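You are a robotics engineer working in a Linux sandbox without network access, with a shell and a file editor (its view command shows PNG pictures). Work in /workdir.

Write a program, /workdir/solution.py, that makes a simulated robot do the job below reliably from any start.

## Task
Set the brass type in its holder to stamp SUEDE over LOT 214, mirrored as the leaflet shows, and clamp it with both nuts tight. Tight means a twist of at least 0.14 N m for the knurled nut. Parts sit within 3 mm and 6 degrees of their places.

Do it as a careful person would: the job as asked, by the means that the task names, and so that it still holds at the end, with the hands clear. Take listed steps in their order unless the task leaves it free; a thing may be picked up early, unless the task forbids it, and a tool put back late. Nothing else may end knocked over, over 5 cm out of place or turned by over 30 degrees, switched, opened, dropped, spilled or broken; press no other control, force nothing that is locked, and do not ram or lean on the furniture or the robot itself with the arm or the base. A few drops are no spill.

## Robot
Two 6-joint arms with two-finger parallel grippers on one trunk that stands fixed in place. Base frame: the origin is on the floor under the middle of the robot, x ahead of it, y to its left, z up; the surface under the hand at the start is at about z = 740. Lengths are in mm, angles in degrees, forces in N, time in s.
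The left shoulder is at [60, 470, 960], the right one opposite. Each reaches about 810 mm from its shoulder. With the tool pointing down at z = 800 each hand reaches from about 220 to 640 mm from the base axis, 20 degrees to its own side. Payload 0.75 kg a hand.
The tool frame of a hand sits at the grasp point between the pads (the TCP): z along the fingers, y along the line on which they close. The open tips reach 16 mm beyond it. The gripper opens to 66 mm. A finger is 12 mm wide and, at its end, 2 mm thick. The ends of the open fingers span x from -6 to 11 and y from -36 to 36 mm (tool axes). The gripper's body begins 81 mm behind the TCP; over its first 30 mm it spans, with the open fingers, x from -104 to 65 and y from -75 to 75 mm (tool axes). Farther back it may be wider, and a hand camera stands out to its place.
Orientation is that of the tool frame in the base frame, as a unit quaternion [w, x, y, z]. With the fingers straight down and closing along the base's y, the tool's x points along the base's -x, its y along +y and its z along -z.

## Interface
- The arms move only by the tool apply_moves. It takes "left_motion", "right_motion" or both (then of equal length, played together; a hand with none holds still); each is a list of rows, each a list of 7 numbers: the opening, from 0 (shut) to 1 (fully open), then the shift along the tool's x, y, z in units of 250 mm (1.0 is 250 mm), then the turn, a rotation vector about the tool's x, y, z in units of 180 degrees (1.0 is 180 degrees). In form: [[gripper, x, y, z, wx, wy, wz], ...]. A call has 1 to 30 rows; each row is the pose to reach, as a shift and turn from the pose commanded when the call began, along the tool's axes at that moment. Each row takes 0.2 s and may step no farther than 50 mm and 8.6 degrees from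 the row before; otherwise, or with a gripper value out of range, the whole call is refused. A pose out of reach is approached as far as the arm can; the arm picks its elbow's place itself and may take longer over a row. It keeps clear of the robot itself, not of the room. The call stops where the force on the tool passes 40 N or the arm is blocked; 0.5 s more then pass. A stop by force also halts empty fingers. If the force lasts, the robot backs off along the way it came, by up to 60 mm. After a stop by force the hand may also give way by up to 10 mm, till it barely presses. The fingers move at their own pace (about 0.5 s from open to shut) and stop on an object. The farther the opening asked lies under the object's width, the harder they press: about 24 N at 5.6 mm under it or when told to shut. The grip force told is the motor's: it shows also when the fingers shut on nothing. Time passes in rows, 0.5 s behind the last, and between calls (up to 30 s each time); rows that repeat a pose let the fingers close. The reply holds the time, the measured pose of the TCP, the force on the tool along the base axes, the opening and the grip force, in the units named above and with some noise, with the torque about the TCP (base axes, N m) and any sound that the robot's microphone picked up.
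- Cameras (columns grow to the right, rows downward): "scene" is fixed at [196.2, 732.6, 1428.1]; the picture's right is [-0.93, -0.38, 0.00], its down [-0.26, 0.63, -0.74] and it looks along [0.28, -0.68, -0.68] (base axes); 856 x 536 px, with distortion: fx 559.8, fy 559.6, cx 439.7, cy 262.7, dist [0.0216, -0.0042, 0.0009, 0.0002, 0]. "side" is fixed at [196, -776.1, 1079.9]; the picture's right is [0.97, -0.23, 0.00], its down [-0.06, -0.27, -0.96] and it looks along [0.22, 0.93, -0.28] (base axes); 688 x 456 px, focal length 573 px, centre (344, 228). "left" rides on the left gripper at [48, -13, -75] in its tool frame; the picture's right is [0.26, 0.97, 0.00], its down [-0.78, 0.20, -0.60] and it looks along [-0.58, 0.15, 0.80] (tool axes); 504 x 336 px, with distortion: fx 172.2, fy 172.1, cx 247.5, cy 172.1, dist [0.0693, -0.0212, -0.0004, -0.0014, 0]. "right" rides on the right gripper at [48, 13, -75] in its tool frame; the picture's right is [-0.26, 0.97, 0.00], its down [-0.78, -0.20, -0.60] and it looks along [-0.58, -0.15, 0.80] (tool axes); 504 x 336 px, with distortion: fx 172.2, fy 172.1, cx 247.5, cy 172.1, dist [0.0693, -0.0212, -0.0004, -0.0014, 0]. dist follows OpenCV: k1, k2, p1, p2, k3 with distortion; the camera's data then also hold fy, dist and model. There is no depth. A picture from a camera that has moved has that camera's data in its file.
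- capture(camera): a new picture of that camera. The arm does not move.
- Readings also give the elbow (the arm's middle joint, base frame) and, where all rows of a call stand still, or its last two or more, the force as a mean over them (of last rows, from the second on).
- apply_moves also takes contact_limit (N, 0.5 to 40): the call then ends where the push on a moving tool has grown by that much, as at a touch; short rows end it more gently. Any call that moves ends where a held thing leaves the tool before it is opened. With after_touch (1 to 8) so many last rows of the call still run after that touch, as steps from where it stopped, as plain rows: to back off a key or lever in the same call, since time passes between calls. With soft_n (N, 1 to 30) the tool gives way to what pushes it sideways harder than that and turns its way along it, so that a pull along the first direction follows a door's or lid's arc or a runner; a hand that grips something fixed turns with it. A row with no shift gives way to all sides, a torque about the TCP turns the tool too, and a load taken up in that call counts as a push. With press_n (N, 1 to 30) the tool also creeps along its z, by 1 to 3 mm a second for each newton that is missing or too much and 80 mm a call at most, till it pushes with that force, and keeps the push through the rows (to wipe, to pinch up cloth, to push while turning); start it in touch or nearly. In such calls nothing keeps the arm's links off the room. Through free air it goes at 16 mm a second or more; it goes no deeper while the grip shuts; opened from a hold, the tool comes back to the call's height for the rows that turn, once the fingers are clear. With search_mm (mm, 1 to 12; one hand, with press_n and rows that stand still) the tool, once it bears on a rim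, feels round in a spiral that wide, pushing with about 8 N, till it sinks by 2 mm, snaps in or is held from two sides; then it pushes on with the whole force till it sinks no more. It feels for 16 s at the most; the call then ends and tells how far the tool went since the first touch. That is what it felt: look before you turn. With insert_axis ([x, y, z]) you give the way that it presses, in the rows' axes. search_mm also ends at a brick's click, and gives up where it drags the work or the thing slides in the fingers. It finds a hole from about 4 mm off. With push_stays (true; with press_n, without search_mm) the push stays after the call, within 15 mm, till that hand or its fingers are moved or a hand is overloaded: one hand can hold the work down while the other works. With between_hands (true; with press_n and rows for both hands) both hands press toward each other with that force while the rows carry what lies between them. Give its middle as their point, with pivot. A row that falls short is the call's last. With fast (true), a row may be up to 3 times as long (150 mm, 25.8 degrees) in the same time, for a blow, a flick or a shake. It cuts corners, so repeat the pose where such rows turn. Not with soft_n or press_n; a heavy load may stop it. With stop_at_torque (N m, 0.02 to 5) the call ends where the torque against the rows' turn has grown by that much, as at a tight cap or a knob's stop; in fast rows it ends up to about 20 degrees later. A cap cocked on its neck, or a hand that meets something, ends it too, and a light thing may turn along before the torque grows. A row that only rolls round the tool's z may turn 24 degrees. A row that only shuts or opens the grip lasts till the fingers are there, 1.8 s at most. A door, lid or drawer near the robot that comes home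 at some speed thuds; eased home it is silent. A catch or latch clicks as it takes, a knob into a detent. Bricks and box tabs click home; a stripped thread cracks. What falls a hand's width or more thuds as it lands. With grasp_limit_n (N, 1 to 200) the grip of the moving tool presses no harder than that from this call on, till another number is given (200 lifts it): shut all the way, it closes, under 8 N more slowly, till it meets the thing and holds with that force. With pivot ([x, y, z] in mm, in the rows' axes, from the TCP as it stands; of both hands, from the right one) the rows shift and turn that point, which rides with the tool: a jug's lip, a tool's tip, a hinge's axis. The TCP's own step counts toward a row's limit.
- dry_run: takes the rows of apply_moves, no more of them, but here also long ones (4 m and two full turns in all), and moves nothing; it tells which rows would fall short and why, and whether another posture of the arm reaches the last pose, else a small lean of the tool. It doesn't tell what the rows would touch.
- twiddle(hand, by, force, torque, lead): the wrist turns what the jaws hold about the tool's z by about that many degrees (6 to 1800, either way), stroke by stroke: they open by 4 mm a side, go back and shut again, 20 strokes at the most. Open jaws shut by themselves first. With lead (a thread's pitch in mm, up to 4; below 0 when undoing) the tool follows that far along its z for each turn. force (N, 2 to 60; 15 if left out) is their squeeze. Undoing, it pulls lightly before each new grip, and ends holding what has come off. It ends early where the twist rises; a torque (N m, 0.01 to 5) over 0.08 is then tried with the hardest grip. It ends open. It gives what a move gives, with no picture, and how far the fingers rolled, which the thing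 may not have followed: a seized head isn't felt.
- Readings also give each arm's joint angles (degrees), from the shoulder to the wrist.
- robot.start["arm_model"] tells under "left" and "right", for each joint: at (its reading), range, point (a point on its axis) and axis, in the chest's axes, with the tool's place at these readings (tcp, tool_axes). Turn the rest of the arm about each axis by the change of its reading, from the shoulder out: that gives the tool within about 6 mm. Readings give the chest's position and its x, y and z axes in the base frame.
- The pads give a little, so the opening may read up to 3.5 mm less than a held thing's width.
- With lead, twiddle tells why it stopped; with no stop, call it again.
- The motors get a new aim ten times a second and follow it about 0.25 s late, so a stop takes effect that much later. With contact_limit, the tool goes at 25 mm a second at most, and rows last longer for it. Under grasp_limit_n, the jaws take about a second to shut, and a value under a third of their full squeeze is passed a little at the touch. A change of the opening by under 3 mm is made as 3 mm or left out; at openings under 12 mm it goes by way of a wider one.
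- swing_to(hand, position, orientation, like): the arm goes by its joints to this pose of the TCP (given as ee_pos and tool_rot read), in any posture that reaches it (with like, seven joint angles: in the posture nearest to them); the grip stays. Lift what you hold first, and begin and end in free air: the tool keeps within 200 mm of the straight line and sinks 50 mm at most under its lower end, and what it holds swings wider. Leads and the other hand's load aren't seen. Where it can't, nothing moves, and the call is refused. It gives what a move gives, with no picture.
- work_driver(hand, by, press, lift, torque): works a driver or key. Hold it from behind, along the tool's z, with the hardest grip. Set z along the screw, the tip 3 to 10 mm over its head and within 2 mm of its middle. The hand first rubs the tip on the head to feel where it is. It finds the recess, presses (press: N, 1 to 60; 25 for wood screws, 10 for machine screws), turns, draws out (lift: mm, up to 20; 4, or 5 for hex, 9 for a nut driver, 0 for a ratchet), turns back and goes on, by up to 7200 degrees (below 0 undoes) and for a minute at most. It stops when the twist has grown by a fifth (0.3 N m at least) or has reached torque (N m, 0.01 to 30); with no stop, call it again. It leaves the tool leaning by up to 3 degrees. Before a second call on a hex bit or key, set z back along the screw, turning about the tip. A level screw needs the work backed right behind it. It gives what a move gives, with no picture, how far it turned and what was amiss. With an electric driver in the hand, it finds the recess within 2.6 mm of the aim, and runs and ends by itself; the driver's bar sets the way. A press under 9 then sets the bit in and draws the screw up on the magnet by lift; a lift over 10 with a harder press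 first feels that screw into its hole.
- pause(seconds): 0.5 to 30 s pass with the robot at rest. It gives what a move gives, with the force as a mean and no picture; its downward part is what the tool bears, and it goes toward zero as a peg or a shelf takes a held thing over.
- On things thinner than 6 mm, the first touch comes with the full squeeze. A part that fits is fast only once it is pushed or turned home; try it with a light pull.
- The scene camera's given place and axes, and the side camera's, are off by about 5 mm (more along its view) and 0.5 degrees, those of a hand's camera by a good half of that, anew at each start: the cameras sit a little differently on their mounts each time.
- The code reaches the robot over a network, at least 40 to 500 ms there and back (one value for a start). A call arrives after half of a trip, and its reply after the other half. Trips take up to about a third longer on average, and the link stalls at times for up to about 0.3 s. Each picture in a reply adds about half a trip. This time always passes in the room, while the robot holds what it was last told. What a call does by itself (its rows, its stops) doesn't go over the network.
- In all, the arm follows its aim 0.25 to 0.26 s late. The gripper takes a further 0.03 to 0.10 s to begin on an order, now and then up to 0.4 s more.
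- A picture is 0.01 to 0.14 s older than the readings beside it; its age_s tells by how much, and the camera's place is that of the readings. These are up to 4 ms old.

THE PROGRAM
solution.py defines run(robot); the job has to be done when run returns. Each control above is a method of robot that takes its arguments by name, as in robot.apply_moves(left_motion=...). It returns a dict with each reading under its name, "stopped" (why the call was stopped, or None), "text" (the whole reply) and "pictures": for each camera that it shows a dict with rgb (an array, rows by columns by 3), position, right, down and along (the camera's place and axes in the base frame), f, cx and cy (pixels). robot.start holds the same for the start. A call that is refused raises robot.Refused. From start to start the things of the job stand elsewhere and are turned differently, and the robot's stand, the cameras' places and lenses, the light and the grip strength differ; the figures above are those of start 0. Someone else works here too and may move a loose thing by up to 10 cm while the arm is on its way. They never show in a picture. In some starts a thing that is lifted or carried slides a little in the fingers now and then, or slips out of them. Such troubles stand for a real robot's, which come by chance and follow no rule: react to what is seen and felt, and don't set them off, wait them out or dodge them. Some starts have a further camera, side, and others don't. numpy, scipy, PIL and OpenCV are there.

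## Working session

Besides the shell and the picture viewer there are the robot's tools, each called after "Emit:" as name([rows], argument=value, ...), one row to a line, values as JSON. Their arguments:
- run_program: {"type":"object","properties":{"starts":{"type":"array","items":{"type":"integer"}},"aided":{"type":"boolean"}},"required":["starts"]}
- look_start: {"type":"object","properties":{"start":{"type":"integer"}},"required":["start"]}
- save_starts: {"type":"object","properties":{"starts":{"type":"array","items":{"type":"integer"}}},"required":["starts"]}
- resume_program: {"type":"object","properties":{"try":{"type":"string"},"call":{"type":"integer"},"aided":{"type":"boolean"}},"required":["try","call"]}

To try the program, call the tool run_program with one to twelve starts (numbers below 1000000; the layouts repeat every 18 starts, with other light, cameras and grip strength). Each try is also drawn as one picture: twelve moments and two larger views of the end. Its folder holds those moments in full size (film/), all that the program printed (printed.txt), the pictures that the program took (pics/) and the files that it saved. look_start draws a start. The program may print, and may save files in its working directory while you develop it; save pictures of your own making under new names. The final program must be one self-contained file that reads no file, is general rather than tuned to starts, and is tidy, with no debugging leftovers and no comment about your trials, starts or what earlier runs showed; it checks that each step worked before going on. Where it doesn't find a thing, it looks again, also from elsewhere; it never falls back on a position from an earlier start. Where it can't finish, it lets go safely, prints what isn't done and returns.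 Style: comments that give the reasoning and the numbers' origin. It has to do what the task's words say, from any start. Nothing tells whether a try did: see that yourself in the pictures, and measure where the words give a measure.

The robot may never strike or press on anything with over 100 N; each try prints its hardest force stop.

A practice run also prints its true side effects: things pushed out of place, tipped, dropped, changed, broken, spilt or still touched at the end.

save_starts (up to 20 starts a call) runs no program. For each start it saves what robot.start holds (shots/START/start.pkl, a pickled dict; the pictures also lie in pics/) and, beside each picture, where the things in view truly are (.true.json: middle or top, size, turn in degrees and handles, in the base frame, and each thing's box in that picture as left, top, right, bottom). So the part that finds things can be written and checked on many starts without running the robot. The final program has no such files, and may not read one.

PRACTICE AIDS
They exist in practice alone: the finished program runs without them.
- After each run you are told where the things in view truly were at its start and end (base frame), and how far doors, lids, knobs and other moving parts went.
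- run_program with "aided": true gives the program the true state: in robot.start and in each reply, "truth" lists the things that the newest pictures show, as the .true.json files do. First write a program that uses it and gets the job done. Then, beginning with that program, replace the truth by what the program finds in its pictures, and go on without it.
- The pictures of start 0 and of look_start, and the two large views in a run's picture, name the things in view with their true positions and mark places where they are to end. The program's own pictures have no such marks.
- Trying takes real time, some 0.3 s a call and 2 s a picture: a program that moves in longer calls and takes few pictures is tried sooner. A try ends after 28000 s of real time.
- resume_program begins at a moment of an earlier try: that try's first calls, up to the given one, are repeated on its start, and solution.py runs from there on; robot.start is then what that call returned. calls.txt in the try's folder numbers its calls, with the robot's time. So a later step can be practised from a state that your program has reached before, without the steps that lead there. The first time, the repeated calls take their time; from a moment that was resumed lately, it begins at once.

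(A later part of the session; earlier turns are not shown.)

View /workdir/o.png

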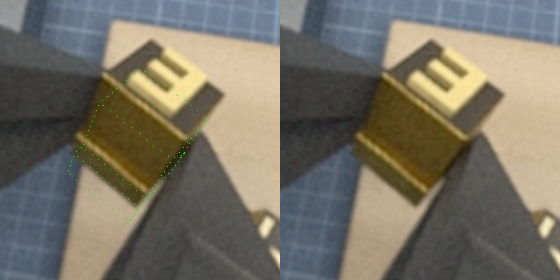

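```bash
cd /workdir && wc -l src/*.py && cat build.sh
```

```text
    93 src/10_util.py
   200 src/20_camera.py
    43 src/25_hand.py
   304 src/30_arm.py
   180 src/40_shapes.py
    56 src/45_fit.py
   203 src/50_find.py
    86 src/55_layout.py
   324 src/60_bench.py
   181 src/65_plan.py
   176 src/70_handle.py
   347 src/80_job.py
    79 src/dev.py
  2272 total
#!/bin/bash
# build.sh [exp.py ...]: development build; build.sh final: the plain program
cd /workdir
if [ "$1" = final ]; then cat src/[0-9]*.py | grep -v '# DEV$' > solution.py; else cat src/[0-9]*.py src/dev.py "$@" > solution.py; fi
python3 -m py_compile solution.py
```

```bash
cd /workdir && cat src/10_util.py src/20_camera.py src/25_hand.py src/30_arm.py
```

```text
import copy
import functools
import itertools
from typing import NamedTuple

import cv2
import numpy as np
from scipy import ndimage
from scipy.spatial import ConvexHull
from scipy.spatial.transform import Rotation

rad, deg, norm = np.radians, np.degrees, np.linalg.norm
X, Y, Z = np.eye(3)
DOWN = np.diag([-1.0, 1.0, -1.0])   # fingers down, closing along y
MAT_Z = 740.0                       # the mat's top defines the height of all that is measured


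class Trouble(Exception):
    """A step did not work out; the caller looks again and tries another way."""


class Lost(Trouble):
    """A thing is not where it was thought to be."""

    def __init__(self, thing):
        super().__init__(f"the {thing.name} is not where it was expected")
        self.thing = thing


# ---------------------------------------------------------------- poses (4 x 4 matrices, mm)

def turn(vector):
    return cv2.Rodrigues(np.asarray(vector, float))[0]


def turn_of(R):
    return Rotation.from_matrix(R).as_rotvec()


def about(axis, degrees):
    return turn(np.asarray(axis, float) * rad(degrees))


def pose(p=(0, 0, 0), R=None):
    T = np.eye(4)
    T[:3, 3] = p
    if R is not None:
        T[:3, :3] = R
    return T


def inv(T):
    return pose(-T[:3, :3].T @ T[:3, 3], T[:3, :3].T)


def apply(T, points):
    return np.asarray(points, float) @ T[:3, :3].T + T[:3, 3]


def shifted(T, by):
    return pose(T[:3, 3] + by, T[:3, :3])


def between(A, B, share):
    R = turn(turn_of(B[:3, :3] @ A[:3, :3].T) * share) @ A[:3, :3]
    return pose(A[:3, 3] + share * (B[:3, 3] - A[:3, 3]), R)


def angle(A, B):
    """Degrees between the orientations of two poses."""
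    return deg(np.arccos(np.clip((np.sum(A[:3, :3] * B[:3, :3]) - 1) / 2, -1, 1)))


def tilt(T):
    return deg(np.arccos(np.clip(T[2, 2], -1, 1)))


def yaw(T):
    return deg(np.arctan2(T[1, 0] - T[0, 1], T[0, 0] + T[1, 1]))


def unit(v):
    return v / np.maximum(norm(v, axis=-1, keepdims=True), 1e-9)


def wrap(value, period):
    return (value + period / 2) % period - period / 2


def nearest_rotation(M):
    u, _, v = np.linalg.svd(M)
    return u @ v


# ---------------------------------------------------------------- pictures

MAT_COLOUR = np.array([0.82, 1.0, 1.23])    # the blue mat's r : g : b under neutral light


def white_balance(rgb):
    """Gains that give the mat, the one large blue thing in view, its neutral colour."""
    c = cv2.GaussianBlur(rgb, (0, 0), 1.5).reshape(-1, 3) + 1.0
    c = c[(c[:, 2] > 1.08 * c[:, 0]) & (c[:, 2] > 1.03 * c[:, 1]) & (c[:, 2] > 50)]
    if len(c) < 500:
        return np.ones(3)
    blueness = c[:, 2] / c[:, 0]
    c = c[blueness > np.percentile(blueness, 40)]
    return MAT_COLOUR / np.median(c / c[:, 1:2], axis=0)


def is_mat(rgb):
    r, g, b = cv2.split(cv2.GaussianBlur(rgb, (0, 0), 1.5) + 4)
    return (b > 1.22 * r) & (b > 1.09 * g) & (g > 1.08 * r) & (b > 35) & (b < 1.55 * g)


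def ramp(value, none, full):
    return np.clip((value - none) / (full - none), 0, 1)


def colour_classes(rgb):
    """How much each pixel looks like each material (0 to 1); brightness counts from the mat's."""
    mat = is_mat(rgb)
    r, g, b = cv2.split(cv2.GaussianBlur(rgb, (0, 0), 0.6) + 6)
    light = r + g + b
    light /= np.median(light[mat]) if mat.sum() > 500 else 330
    yellow, tint = (g - b) / g, abs(b - r) / g
    gold = ramp(yellow, 0.3, 0.42) * ramp(r / g, 0.85, 0.95) * ramp(r / g, 1.7, 1.5)
    classes = dict(
        mat=mat, gold=gold, red=ramp(r / g, 1.5, 1.9), blue=ramp(b / g, 1.33, 1.45),
        brass=np.maximum(gold, ramp(light, 0.9, 0.7) * ramp(b / r, 1.15, 1.0)),
        black=ramp(light, 0.85, 0.6) * ramp(tint, 0.4, 0.25) * ramp(yellow, 0.2, 0.1),
        grey=ramp(light, 0.8, 1.1) * ramp(tint, 0.28, 0.16),
        wood=ramp(light, 0.9, 1.2) * ramp(yellow, 0.08, 0.14) * ramp(r / g, 1.03, 1.08))
    classes["steel"] = np.maximum(classes["black"], ramp(tint, 0.22, 0.14))     # black may gleam
    return {name: (255 * share).astype(np.uint8) for name, share in classes.items()}


def sample(image, uv):
    """The image's values at pixel positions of any shape (..., 2)."""
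    flat = uv.reshape(-1, 2).astype(np.float32)
    grid = np.resize(flat, (len(flat) // 1024 + 1, 1024, 2))    # remap limits the side lengths
    out = cv2.remap(image, grid, None, cv2.INTER_LINEAR, borderMode=cv2.BORDER_REPLICATE)
    return out.reshape(-1, *image.shape[2:])[:len(flat)].reshape(uv.shape[:-1] + image.shape[2:])


class View:
    """A colour-balanced picture with the pose T of its camera."""

    def __init__(self, picture, gains):
        self.rgb = (picture["rgb"] * gains).astype(np.float32)
        self.tone = np.sqrt(self.rgb)                               # evens out dark and bright edges
        self.classes = colour_classes(self.rgb)
        axes = np.array([picture["right"], picture["down"], picture["along"]], float).T
        self.T = pose(picture["position"], nearest_rotation(axes))
        self.f = np.array([picture["f"], picture.get("fy", picture["f"])], float)
        self.c = np.array([picture["cx"], picture["cy"]]) - 0.5     # to array indices
        self.dist = np.array(picture.get("dist", np.zeros(5)), float)
        self.clear = np.ones(self.rgb.shape[:2], np.float32)        # 0 where the fingers are

    @property
    def eye(self):
        return self.T[:3, 3]

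    def pixels(self, points):
        c = (np.asarray(points, float) - self.eye) @ self.T[:3, :3]
        z = np.maximum(c[..., 2], 1e-3)
        x, y = np.clip(c[..., 0] / z, -20, 20), np.clip(c[..., 1] / z, -20, 20)
        r2 = np.minimum(x * x + y * y, 3.4)     # the lens model folds back beyond the corners
        k1, k2, p1, p2, k3 = self.dist
        g = 1 + r2 * (k1 + r2 * (k2 + r2 * k3))
        u = x * g + 2 * p1 * x * y + p2 * (r2 + 2 * x * x)
        v = y * g + 2 * p2 * x * y + p1 * (r2 + 2 * y * y)
        return np.stack([u, v], -1) * self.f + self.c

    def rays(self, uv):
        """Directions of sight in the camera's own axes."""
        K = np.array([[self.f[0], 0, self.c[0]], [0, self.f[1], self.c[1]], [0, 0, 1]])
        xy = cv2.undistortPointsIter(np.asarray(uv, float).reshape(-1, 1, 2), K, self.dist,
                                     None, None, (cv2.TERM_CRITERIA_COUNT, 20, 0))
        return np.c_[xy[:, 0], np.ones(len(xy))]

    def sees(self, uv):
        height, width = self.clear.shape
        inside = (uv > 2).all(-1) & (uv[..., 0] < width - 3) & (uv[..., 1] < height - 3)
        return inside & (sample(self.clear, uv) > 0.99)

    def without(self, solids):
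        """The same view, less what the convex solids (each given by its corners) cover."""
        hidden = np.zeros(self.clear.shape, np.uint8)
        for corners in solids:
            corners = corners[(corners - self.eye) @ self.T[:3, 2] > 4]
            if len(corners) > 2:
                cv2.fillConvexPoly(hidden, cv2.convexHull(self.pixels(corners).astype(np.int32)), 1)
        view = copy.copy(self)
        view.clear = self.clear * (1 - cv2.dilate(hidden, np.ones((3, 3))))
        return view


def grid_ridges(view):
    """Sub-pixel points on the mat's light lines: position, normal and strength."""
    grey = np.log(view.rgb @ np.float32([0.4, 0.4, 0.2]) + 8)
    x, sigma = np.arange(-5.0, 6), 1.15
    bell = np.exp(-x * x / 2 / sigma ** 2)
    bell /= bell.sum()
    second = (x * x / sigma ** 4 - 1 / sigma ** 2) * bell
    kernels = bell, x / sigma ** 2 * bell, second - second.sum() * bell
    gx, gy, gxx, gyy, gxy = (cv2.sepFilter2D(grey, -1, kernels[i], kernels[j])
                             for i, j in ((1, 0), (0, 1), (2, 0), (0, 2), (1, 1)))
    mean, spread = (gxx + gyy) / 2, np.hypot((gxx - gyy) / 2, gxy)
    strength = np.maximum(spread - mean, 1e-6)
    keep = ndimage.minimum_filter(is_mat(view.rgb) & (view.clear > 0), 5, mode="constant")
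    a = 0.5 * np.arctan2(cv2.GaussianBlur(-2 * gxy * strength * keep, (0, 0), 1.2),
                         cv2.GaussianBlur((gyy - gxx) * strength * keep, (0, 0), 1.2))
    normal = np.stack([np.cos(a), np.sin(a)], -1)
    offset = normal * ((gx * normal[..., 0] + gy * normal[..., 1]) / strength)[..., None]
    keep &= (strength > 0.012) & (abs(offset) < 0.6).all(-1) & (abs(mean + spread) < 0.4 * strength)
    return np.argwhere(keep)[:, ::-1] + offset[keep], normal[keep], strength[keep]


def locate_on_grid(view, rough):
    """The camera's true pose from the mat's 10 mm grid, or None.

    Every fifth line is bolder, so x and y are known modulo 50 mm. With `rough`, view.T may be
    off by several degrees and 15 mm; else by about a degree and 3 mm.
    """
    uv, normal, strength = grid_ridges(view)
    if len(uv) < 400:
        return None
    R, height = view.T[:3, :3], view.eye[2] - MAT_Z
    ray = view.rays(uv)
    keep = (unit(ray) @ R[2] < -0.45) & (norm(ray[:, :2], axis=1) < 1.5)
    if keep.sum() < 400:
        return None
    uv, normal, strength, ray = uv[keep], normal[keep], strength[keep], ray[keep]
    across = view.rays(uv + normal)
    plane = unit(np.cross(ray, view.rays(uv + normal[:, ::-1] * [-1, 1])))

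    # Each line lies along x or y, which gives a first orientation and tells the two apart.
    for _ in range(25 if rough else 1):
        n = plane @ R.T
        along = (abs(n[:, 1]) < abs(n[:, 0])).astype(int)
        skew = n[np.arange(len(n)), along]
        if rough:
            J, w = np.cross(n, np.eye(3)[along]), strength ** 2 / (1 + (skew / 0.2) ** 2) ** 2
            R = turn(-np.linalg.solve((J.T * w) @ J + 1e-9 * np.eye(3), J.T @ (w * skew))) @ R
    axis, rows, straight = 1 - along, np.arange(len(uv)), abs(skew) < 0.25

    # Height and phase are the strongest 10 mm period in the patch that shows both families best.
    d = ray @ R.T
    slope, ground = d[rows, axis] / -d[:, 2], d[:, :2] / -d[:, 2:] * height
    w = straight * strength * unit(d)[:, 2] ** 2
    seeds = ground[::25]
    support = [np.exp(-((seeds[:, None] - ground[axis == a]) ** 2).sum(2) / 2450) @ w[axis == a]
               for a in (0, 1)]
    distance = norm(ground - seeds[np.argmax(np.minimum(*support))], axis=1)
    w = w * np.exp(-distance ** 2 / 3200)
    heights = height + np.linspace(-1, 1, 101) * (25 if rough else 5)
    waves = np.array([np.exp(0.2j * np.pi * np.outer(heights, slope[axis == a])) @ w[axis == a]
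                      for a in (0, 1)])
    best = np.argmax(abs(waves).sum(0))
    eye = np.r_[-np.angle(waves[:, best]) * 5 / np.pi, heights[best]]

    # Gauss-Newton on the distances to the nearest lines, growing outward from that patch.
    for radius, scale in ((40, 2), (40, 1.5), (50, 1), (65, 1), (80, 0.8), (100, 0.8), (130, 0.7),
                          (170, 0.6), (250, 0.5), (400, 0.5), (400, 0.4), (400, 0.4)):
        d, d_across = ray @ R.T, across @ R.T
        slope = d[rows, axis] / -d[:, 2]
        mm_per_px = abs(eye[2] * (d_across[rows, axis] / -d_across[:, 2] - slope)) + 1e-6
        place = eye[axis] + eye[2] * slope
        line = np.round(place / 10)
        miss = (place - 10 * line) / mm_per_px
        gradient = (np.eye(3)[axis] + slope[:, None] * Z) * eye[2] / -d[:, 2:]
        J = np.c_[axis == 0, axis == 1, slope, np.cross(d, gradient)] / mm_per_px[:, None]
        usable = straight & (mm_per_px < 2)
        w = usable * (distance < radius) * np.minimum(strength / np.median(strength), 2)
        w = w / (1 + (miss / scale) ** 2) ** 2
        H = (J.T * w) @ J + np.diag([1e-3] * 3 + [1e3] * 3)
        step = -np.linalg.solve(H, J.T @ (w * miss))
        eye, R = eye + step[:3], turn(step[3:]) @ R
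    fits = usable & (abs(miss) < 0.5)
    if (fits.sum() < 400 or strength[fits].sum() < 0.8 * strength[usable].sum()
            or 0.3 * np.sqrt(np.diag(np.linalg.inv(H))[:3]).max() > 0.3):
        return None
    if not rough:
        return pose(np.r_[view.eye[:2] + wrap(eye[:2] - view.eye[:2], 10), MAT_Z + eye[2]], R)
    for a in (0, 1):
        groups = [strength[fits & (axis == a) & (line % 5 == k)] for k in range(5)]
        bold = np.array([g.mean() if len(g) > 10 else 0 for g in groups])
        if bold.min() == 0 or bold.max() < 1.15 * np.sort(bold)[-2]:
            return None
        eye[a] -= 10 * np.argmax(bold)
    return pose(eye + MAT_Z * Z, R)



# ---------------------------------------------------------------- the hand's shape

TIP = 16.0          # the fingertips lie this far beyond the TCP
PAD_X = 2.0         # and the middle of their 10 mm width this far along the tool's x


def finger_points(gap, heights, across=4):
    """Points on both fingers (side, height over the tip, ...), as the hand cameras show them.

    A finger is a wedge that grows wider and thicker from its tip; its inner face leans outward.
    """
    d = np.asarray(heights, float)[:, None, None]
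    x = PAD_X + np.linspace(-1, 1, across)[:, None] * (5.3 + 0.29 * d)
    y = gap / 2 + np.concatenate([0.075 * d, np.minimum(2 + 0.42 * d, 31)], -1)
    points = np.stack(np.broadcast_arrays(x, y, TIP - d), -1).reshape(len(d), -1, 3)
    return np.array([points, points * [1, -1, 1]])


def finger_solids(tool, gap):
    slices = apply(tool, finger_points(gap, np.r_[-0.7, 4:82:4], 6))
    return [np.vstack(pair) for finger in slices for pair in zip(finger, finger[1:])]


def box_points(x0, x1, y0, y1, z0, z1, spacing=14):
    """Points on a box's lower face and up its corners."""
    x, y, z = (np.linspace(a, b, int((b - a) / spacing) + 2) for a, b in ((x0, x1), (y0, y1), (z0, z1)))
    return np.array([p for p in itertools.product(x, y, z)
                     if p[2] == z1 or (p[0] in (x0, x1) and p[1] in (y0, y1))])


# Rail, motor, camera and wrist, as the other hand's camera shows them.
PALM = np.vstack([box_points(-40, 28, -80, 80, -112, -67), box_points(-106, -38, -28, 28, -135, -81),
                  box_points(26, 65, -28, 28, -95, -60), box_points(-40, 40, -40, 40, -230, -112, 40)])
PALM_CORNERS = PALM[ConvexHull(PALM).vertices]


def hand_points(gap):
    """Points on the hand, and how much more room than the fingertips each should be given."""
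    fingers = finger_points(gap, [0, 2, 4, 6, 8, 10, 12, 15, 18, 22, 27, 33, 40, 48, 58, 70]).reshape(-1, 3)
    points = np.vstack([fingers, PALM])
    return points, np.clip((-10 - points[:, 2]) / 10, 0, 6)

# ---------------------------------------------------------------- the arm

# From arm_model: upper arm (300 mm long, cranked by 59.55), forearm, wrist to TCP.
UPPER, CRANK, FOREARM, HAND = 305.85, np.arctan2(59.55, 300), 300.0, 199.8
# Joints: heading, shoulder, elbow, forearm roll, wrist pitch, wrist roll. These limits stay
# inside the real ones, and off the stretched elbow and the straight wrist.
LOWEST, HIGHEST = rad([-150, -40, 29, -100, 14, -168]), rad([150, 67.5, 165, 100, 120, 168])
OPEN = 66.0
TRUNK_X = 180.0     # by dry_run, the robot keeps its hands ahead of x = 171 at the most
# Small turns, the smallest first.
TWISTS = np.array([turn(v) for v in sorted(rad(list(itertools.product(np.arange(-3, 4) * 0.6, repeat=3))), key=norm)])
< truncated lines 349-355 >
...= heading @ turn(Y * (q[1] + q[2] - np.pi / 2))
    wrist = elbow + fore[:, 0] * FOREARM
    hand = fore @ turn(X * q[3]) @ turn(Y * q[4])
    R = (hand @ turn(X * q[5]))[:, ::-1] * [-1, 1, 1]
    axes = np.array([Z, heading[:, 1], heading[:, 1], fore[:, 0], hand[:, 1], hand[:, 0]])
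    points = np.array([shoulder, shoulder, elbow, wrist, wrist, wrist])
    return pose(wrist + hand[:, 0] * HAND, R), axes, points


def solve_joints(shoulder, T):
    """Elbow-up joint angles for tool poses (..., 4, 4); NaN where out of reach."""
    R = T[..., :3, :3]
    wrist = T[..., :3, 3] - R[..., 2] * HAND - shoulder
    out, span = norm(wrist[..., :2], axis=-1), norm(wrist, axis=-1)
    cosine = (UPPER ** 2 + span ** 2 - FOREARM ** 2) / (2 * UPPER * span)
    upper = np.arctan2(out, wrist[..., 2]) - np.arccos(np.where(cosine < 1, cosine, np.nan))
    fore = np.arctan2(out - UPPER * np.sin(upper), wrist[..., 2] - UPPER * np.cos(upper))
    heading = np.arctan2(wrist[..., 1], wrist[..., 0])
    c, s = np.cos(heading), np.sin(heading)
    ahead = np.stack([c * np.sin(fore), s * np.sin(fore), np.cos(fore)], -1)
    side = np.stack([-s, c, 0 * c], -1)
    M = np.stack([ahead, side, np.cross(ahead, side)], -2) @ R
    return np.stack([heading, upper - CRANK, fore - upper + CRANK,
                     np.arctan2(M[..., 1, 2], -M[..., 2, 2]), np.arccos(M[..., 0, 2].clip(-1, 1)),
                     np.arctan2(M[..., 0, 1], -M[..., 0, 0])], -1)


def weight_torques(q):
    """Rough gravity torque on each joint (N m), for links of 0.8, 0.7 and 0.9 kg."""
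    q1, q2, q3, q4 = (q[..., j] for j in range(1, 5))
    level, steep = np.sin(q1 + q2), -np.cos(q1 + q2)
    hand = 0.79 * (level * np.cos(q4) - steep * np.cos(q3) * np.sin(q4))
    elbow = 3.68 * level + hand
    return np.stack([0 * q1, 6.0 * np.sin(q1 + CRANK) + elbow, elbow,
                     -0.79 * level * np.sin(q3) * np.sin(q4),
                     0.79 * (level * np.cos(q3) * np.cos(q4) - steep * np.sin(q4)), 0 * q1], -1)


class Arm:
    """One arm with its camera. Poses are true ones, in the frame of the mat's grid.

    The readings differ from the truth by joint offsets, wrist sag, the camera's seat and the
    grid's phase; all are fitted to the camera poses that the grid gives.
    """

    # Unknowns and their expected sizes: 6 joint offsets, wrist sag (per N m), the camera's
    # turn and shift on its seat, the shoulder's shift against the grid.
    SPREAD = np.r_[rad([0.7, 0.5, 0.5, 3, 3, 3, 0.1, 0.3, 0.3, 0.3]), 3.5, 3.5, 3.5, 30, 30, 1.5]
    TYPICAL = np.r_[np.zeros(6), rad(-0.2), np.zeros(9)]

    def __init__(self, robot, name):
        self.robot, self.name = robot, name
        self.side = 1.0 if name == "left" else -1.0
        start = robot.start
        model, chest = start["arm_model"][name], np.array(start["chest position"], float)
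        self.shoulder = np.round(chest) + model["point"][1]
        self.gains = white_balance(start["pictures"][name]["rgb"])
        # The camera's nominal seat, as the robot's description gives it.
        right, along = [0.2561 * self.side, 0.9667, 0], [-0.5768, 0.153 * self.side, 0.8024]
        self.seat = pose([48.1, -12.8 * self.side, -74.2],
                         nearest_rotation(np.array([right, np.cross(along, right), along]).T))
        self.fit, self.sightings = self.TYPICAL.copy(), []
        self.drift = np.zeros(3)        # what the last close picture left unexplained
        self.bias = np.zeros((2, 6))    # learnt corrections of the friction band's two edges
        self.opening = OPEN
        self.take(start)
        self.command = self.nominal(self.q - self.band(self.q).mean(0))

    # ---- kinematics and calibration

    def nominal(self, q):
        return joint_frames(self.shoulder, q)[0]

    def joint_errors(self, q):
        return self.fit[:6] + self.fit[6] * weight_torques(q) * [0, 0, 0, 1, 1, 0]

    def tool_at(self, q):
        return shifted(self.nominal(q + self.joint_errors(q)), self.fit[13:] + self.drift)

    @property
    def tool(self):
        return self.tool_at(self.q)

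    @property
    def camera(self):
        """The camera's true pose in the tool frame."""
        return pose(self.seat[:3, 3] + self.fit[10:13], turn(self.fit[7:10]) @ self.seat[:3, :3])

    def joints_for(self, T):
        q = solve_joints(self.shoulder + self.fit[13:] + self.drift, T)
        return q - self.joint_errors(q)

    def slack(self, T):
        """Degrees left to the nearest joint limit at tool poses T; negative if out of reach.

        The trunk is a limit too; 3 mm from it count as a degree.
        """
        q = self.joints_for(T)
        ahead = (T[..., 0, :3] @ PALM_CORNERS.T).min(-1) + T[..., 0, 3] - self.fit[13] - TRUNK_X
        return np.nan_to_num(np.minimum(deg(np.minimum(q - LOWEST, HIGHEST - q).min(-1)), ahead / 3), nan=-99)

    def calibrate(self):
        """Robust least squares over the sightings, to about 0.3 mm and 0.1 degrees each."""
        self.drift = np.zeros(3)
        precision = np.r_[np.full(3, 1 / 0.3), np.full(3, 1 / rad(0.1))]
        for scale in (1e3, 10, 4, 3) if len(self.sightings) < 12 else (3,):
            H, g = np.diag(self.SPREAD ** -2), (self.TYPICAL - self.fit) / self.SPREAD ** 2
            for q, seen in self.sightings[-40:]:
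                T, axes, points = joint_frames(self.shoulder + self.fit[13:], q + self.joint_errors(q))
                C, J = T @ self.camera, np.zeros((6, 16))
                J[:, :6] = np.c_[np.cross(axes, C[:3, 3] - points), axes].T
                J[:, 6] = J[:, 3:5] @ weight_torques(q)[3:5]
                J[3:, 7:10] = J[:3, 10:13] = T[:3, :3]
                J[:3, 13:] = np.eye(3)
                miss = np.r_[wrap(seen[:3, 3] - C[:3, 3], 50), turn_of(seen[:3, :3] @ C[:3, :3].T)]
                J, miss = J * precision[:, None], miss * precision
                w = 1 / (1 + miss @ miss / 6 / scale ** 2)
                H, g = H + w * J.T @ J, g + w * J.T @ miss
            self.fit = self.fit + np.linalg.solve(H, g)

    def look(self):
        """Takes a picture, locates it on the grid if it can, and learns from that."""
        view = View(self.robot.capture(camera=self.name)["pictures"][self.name], self.gains)
        self.q = solve_joints(self.shoulder, view.T @ inv(self.seat))
        view.q, view.arm = self.q, self
        view.T = self.tool @ self.camera
        view = view.without(finger_solids(self.tool, self.gap))
        rough = len(self.sightings) < 6
        view.located = locate_on_grid(view, rough)
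        if view.located is not None:
            self.sightings.append((self.q, view.located))
            self.calibrate()
        self.place(view)
        self.drift = self.drift + (view.T @ inv(self.camera) - self.tool)[:3, 3]
        return view

    def place(self, view):
        """Gives the view its best known pose."""
        view.T = self.tool_at(view.q) @ self.camera
        if view.located is not None:
            view.T = pose(view.eye + wrap(view.located[:3, 3] - view.eye, 50), view.located[:3, :3])

    # ---- readings

    def take(self, reply):
        """Joint angles come in steps of 0.1 degrees; the finer TCP reading sharpens them."""
        self.reply = reply
        self.gap = reply[self.name + "_finger_gap"]
        q = rad(np.delete(reply[self.name + "_joint angles"], 2)) * np.where(
            [1, 0, 0, 1, 0, 1], -self.side, 1)
        T, axes, points = joint_frames(self.shoulder, q)
        w, x, y, z = reply[self.name + "_tool_rot"]
        miss = np.r_[reply[self.name + "_ee_pos"] - T[:3, 3],
                     turn_of(Rotation.from_quat([x, y, z, w]).as_matrix() @ T[:3, :3].T)]
        precision = np.r_[np.full(3, rad(0.04) / 0.05), np.ones(3)]
        J = np.c_[np.cross(axes, T[:3, 3] - points), axes].T * precision[:, None]
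        self.q = q + np.linalg.solve(J.T @ J + np.eye(6), J.T @ (miss * precision))

    # ---- motion

    def band(self, q):
        """Where each joint rests against its aim after rising and after falling.

        Friction and sag both grow with the load; the figures (degrees, and degrees per N m)
        are a line fit to the readings after free moves.
        """
        load = weight_torques(q)
        return self.bias + rad([[-0.17, -0.51, -0.57, -0.11, -0.17, -0.2]
                                + load * [0, 0.11, 0.18, 0.65, 0.4, 0],
                                [0.15, 0.51, 0.36, 0.14, 0.2, 0.14]
                                + load * [0, 0.28, 0.11, 0.65, 0.4, 0]])

    def aim_for(self, q, way):
        """The command that brings the joints to q, `way` being +1, -1 or 0 (at ease) for each."""
        low, high = self.band(q)
        return self.nominal(q - (low + high) / 2 + way * (high - low) / 2)

    def send(self, commands, opening=None, hold=0, turning=8.2, **options):
        """Plays commanded poses as rows, splitting those that step too far."""
        if opening is not None:
            self.opening = float(np.clip(opening, 0, OPEN))
        rows, last = [], self.command
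        for T in commands:
            parts = int(max(norm(T[:3, 3] - last[:3, 3]) / 48, angle(T, last) / turning)) + 1
            rows += [between(last, T, (k + 1) / parts) for k in range(parts)]
            last = T
        rows += [last] * hold
        for first in range(0, len(rows), 30):
            steps = [inv(self.command) @ T for T in rows[first:first + 30]]
            motion = np.round([[self.opening / OPEN, *T[:3, 3] / 250, *turn_of(T[:3, :3]) / np.pi]
                               for T in steps], 4)
            self.take(self.robot.apply_moves(**{self.name + "_motion": motion.tolist()}, **options))
            self.command = self.command @ pose(motion[-1, 1:4] * 250, turn(motion[-1, 4:] * np.pi))
            if self.reply["stopped"] or "out of reach" in self.reply["text"]:
                # The command has been changed: to the measured pose, or to one in reach.
                measured = "now the measured one" in self.reply["text"]
                self.command = self.nominal(self.q) if measured else self.aim_for(self.q, 0)
                raise Trouble(f"the {self.name} arm was stopped: {self.reply['stopped'] or 'out of reach'}")

    def follow(self, path, opening=None, ease=True, learning=0.35, **options):
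        """Goes through joint positions, one a row, leading each joint by its friction.

        With `ease` the aim ends in the middle of the friction band, where nothing creeps.
        The band is corrected by a share (`learning`) of the miss; 0 suits moves into contact.
        """
        path = np.vstack([self.q, path])
        if np.isnan(path).any():
            raise Trouble("a straight move leaves the arm's reach")
        ways = np.clip(np.diff(path, axis=0) / rad(0.04), -1, 1)
        commands = [self.aim_for(q, way) for q, way in zip(path, [ways[0], *ways])]
        if ease:
            commands += [commands[-1], commands[-1], self.aim_for(path[-1], 0)]
        self.send(commands, opening, **options)
        miss = self.q - path[-1]
        if learning and abs(miss).max() > rad(3):       # free moves end within a degree
            raise Trouble(f"the {self.name} arm did not get where it was sent")
        last_run = (np.diff(path, axis=0)[::-1] * np.cumprod(ways[::-1] * ways[-1] > 0, axis=0)).sum(0)
        way = ways[-1] * (abs(last_run) > rad(0.25))
        self.bias += learning * miss.clip(-rad(1), rad(1)) * abs(way) * np.where([way > 0, way < 0], 1, 0.55)

    def swing_path(self, start, end):
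        """A straight line in joint space, at up to 35 mm and 7 degrees a row."""
        way = norm((self.tool_at(start) - self.tool_at(end))[:3, 3])
        rows = int(max(way / 35, deg(abs(end - start)).max() / 7)) + 1
        return start + np.outer(np.r_[np.arange(1, rows) / rows, 1 - 0.2 / rows, 1], end - start)

    def line_path(self, start, end, step):
        """A straight line between tool poses, at `step` mm a row; NaN where out of reach."""
        rows = int(max(norm((end - start)[:3, 3]) / step, angle(start, end) / 5)) + 1
        return self.joints_for(np.array([between(start, end, (k + 1) / rows) for k in range(rows)]))

    def swing(self, q, opening=None, **options):
        self.follow(self.swing_path(self.q, q), opening, **options)

    def line(self, T, opening=None, step=12.0, **options):
        self.follow(self.line_path(self.tool, T, step), opening, **options)

    def approach(self, T, back, rows=2, **options):
        """Comes to T in a straight line from T shifted by `back`, with every joint moving.

        A joint that stands still is anywhere in its friction band, but one that moves is at the
        band's edge. So the tool also turns by a degree or two about the TCP on its way.
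        """
        starts = np.tile(shifted(T, back), (len(TWISTS), 1, 1))
        starts[:, :3, :3] = TWISTS @ T[:3, :3]
        runs = deg(self.joints_for(T) - self.joints_for(starts))
        start = starts[np.argmax(np.nan_to_num(abs(runs) / [0.4, 0.5, 0.8, 0.8, 0.8, 0.8]).min(1).clip(0, 1))]
        shares = np.r_[0, np.linspace(0, 1, rows + 1)]
        self.follow(np.vstack([self.line_path(self.tool, start, 12),
                               self.joints_for(np.array([between(start, T, s) for s in shares]))]), **options)

    def settle(self, T, sideways, height, back=6 * Z):
        """Repeats a short approach, which scatters by about 0.6 mm, until the TCP is close to T's."""
        for tries in range(12):
            miss = (self.tool - T)[:3, 3]
            allowance = 1 + 0.15 * max(tries - 4, 0)
            if norm(miss[:2]) < sideways * allowance and abs(miss[2]) < height * allowance:
                return
            self.approach(T, back, learning=max(0.7 / (1 + tries), 0.25))
        raise Trouble(f"the {self.name} arm does not settle")

    def grip(self, opening):
        self.send([], opening, hold=4)

    def spin(self, degrees, **options):
        """Rolls the wrist alone, so that the tool's axis stays where it is."""
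        parts = int(abs(degrees) / 160) + 1
        for _ in range(parts):
            self.send([self.command @ pose(R=about(Z, degrees / parts))], turning=22, **options)

    @property
    def twist(self):
        """The torque (N m) against a forward spin. It is the roll motor's alone, so only that
        joint's friction is in it: 0.03 on average, scattering by 0.045 from move to move."""
        return -np.dot(self.reply[self.name + "_moment"], self.nominal(self.q)[:3, 2])

    def resync(self):
        """In free air: an absolute move, after which the commanded pose is known again."""
        self.bias[:] = 0
        T = self.aim_for(self.q, 0)
        x, y, z, w = Rotation.from_matrix(T[:3, :3]).as_quat().tolist()
        self.take(self.robot.swing_to(hand=self.name, position=T[:3, 3].tolist(),
                                      orientation=[w, x, y, z],
                                      like=self.reply[self.name + "_joint angles"]))
        self.command = T
```

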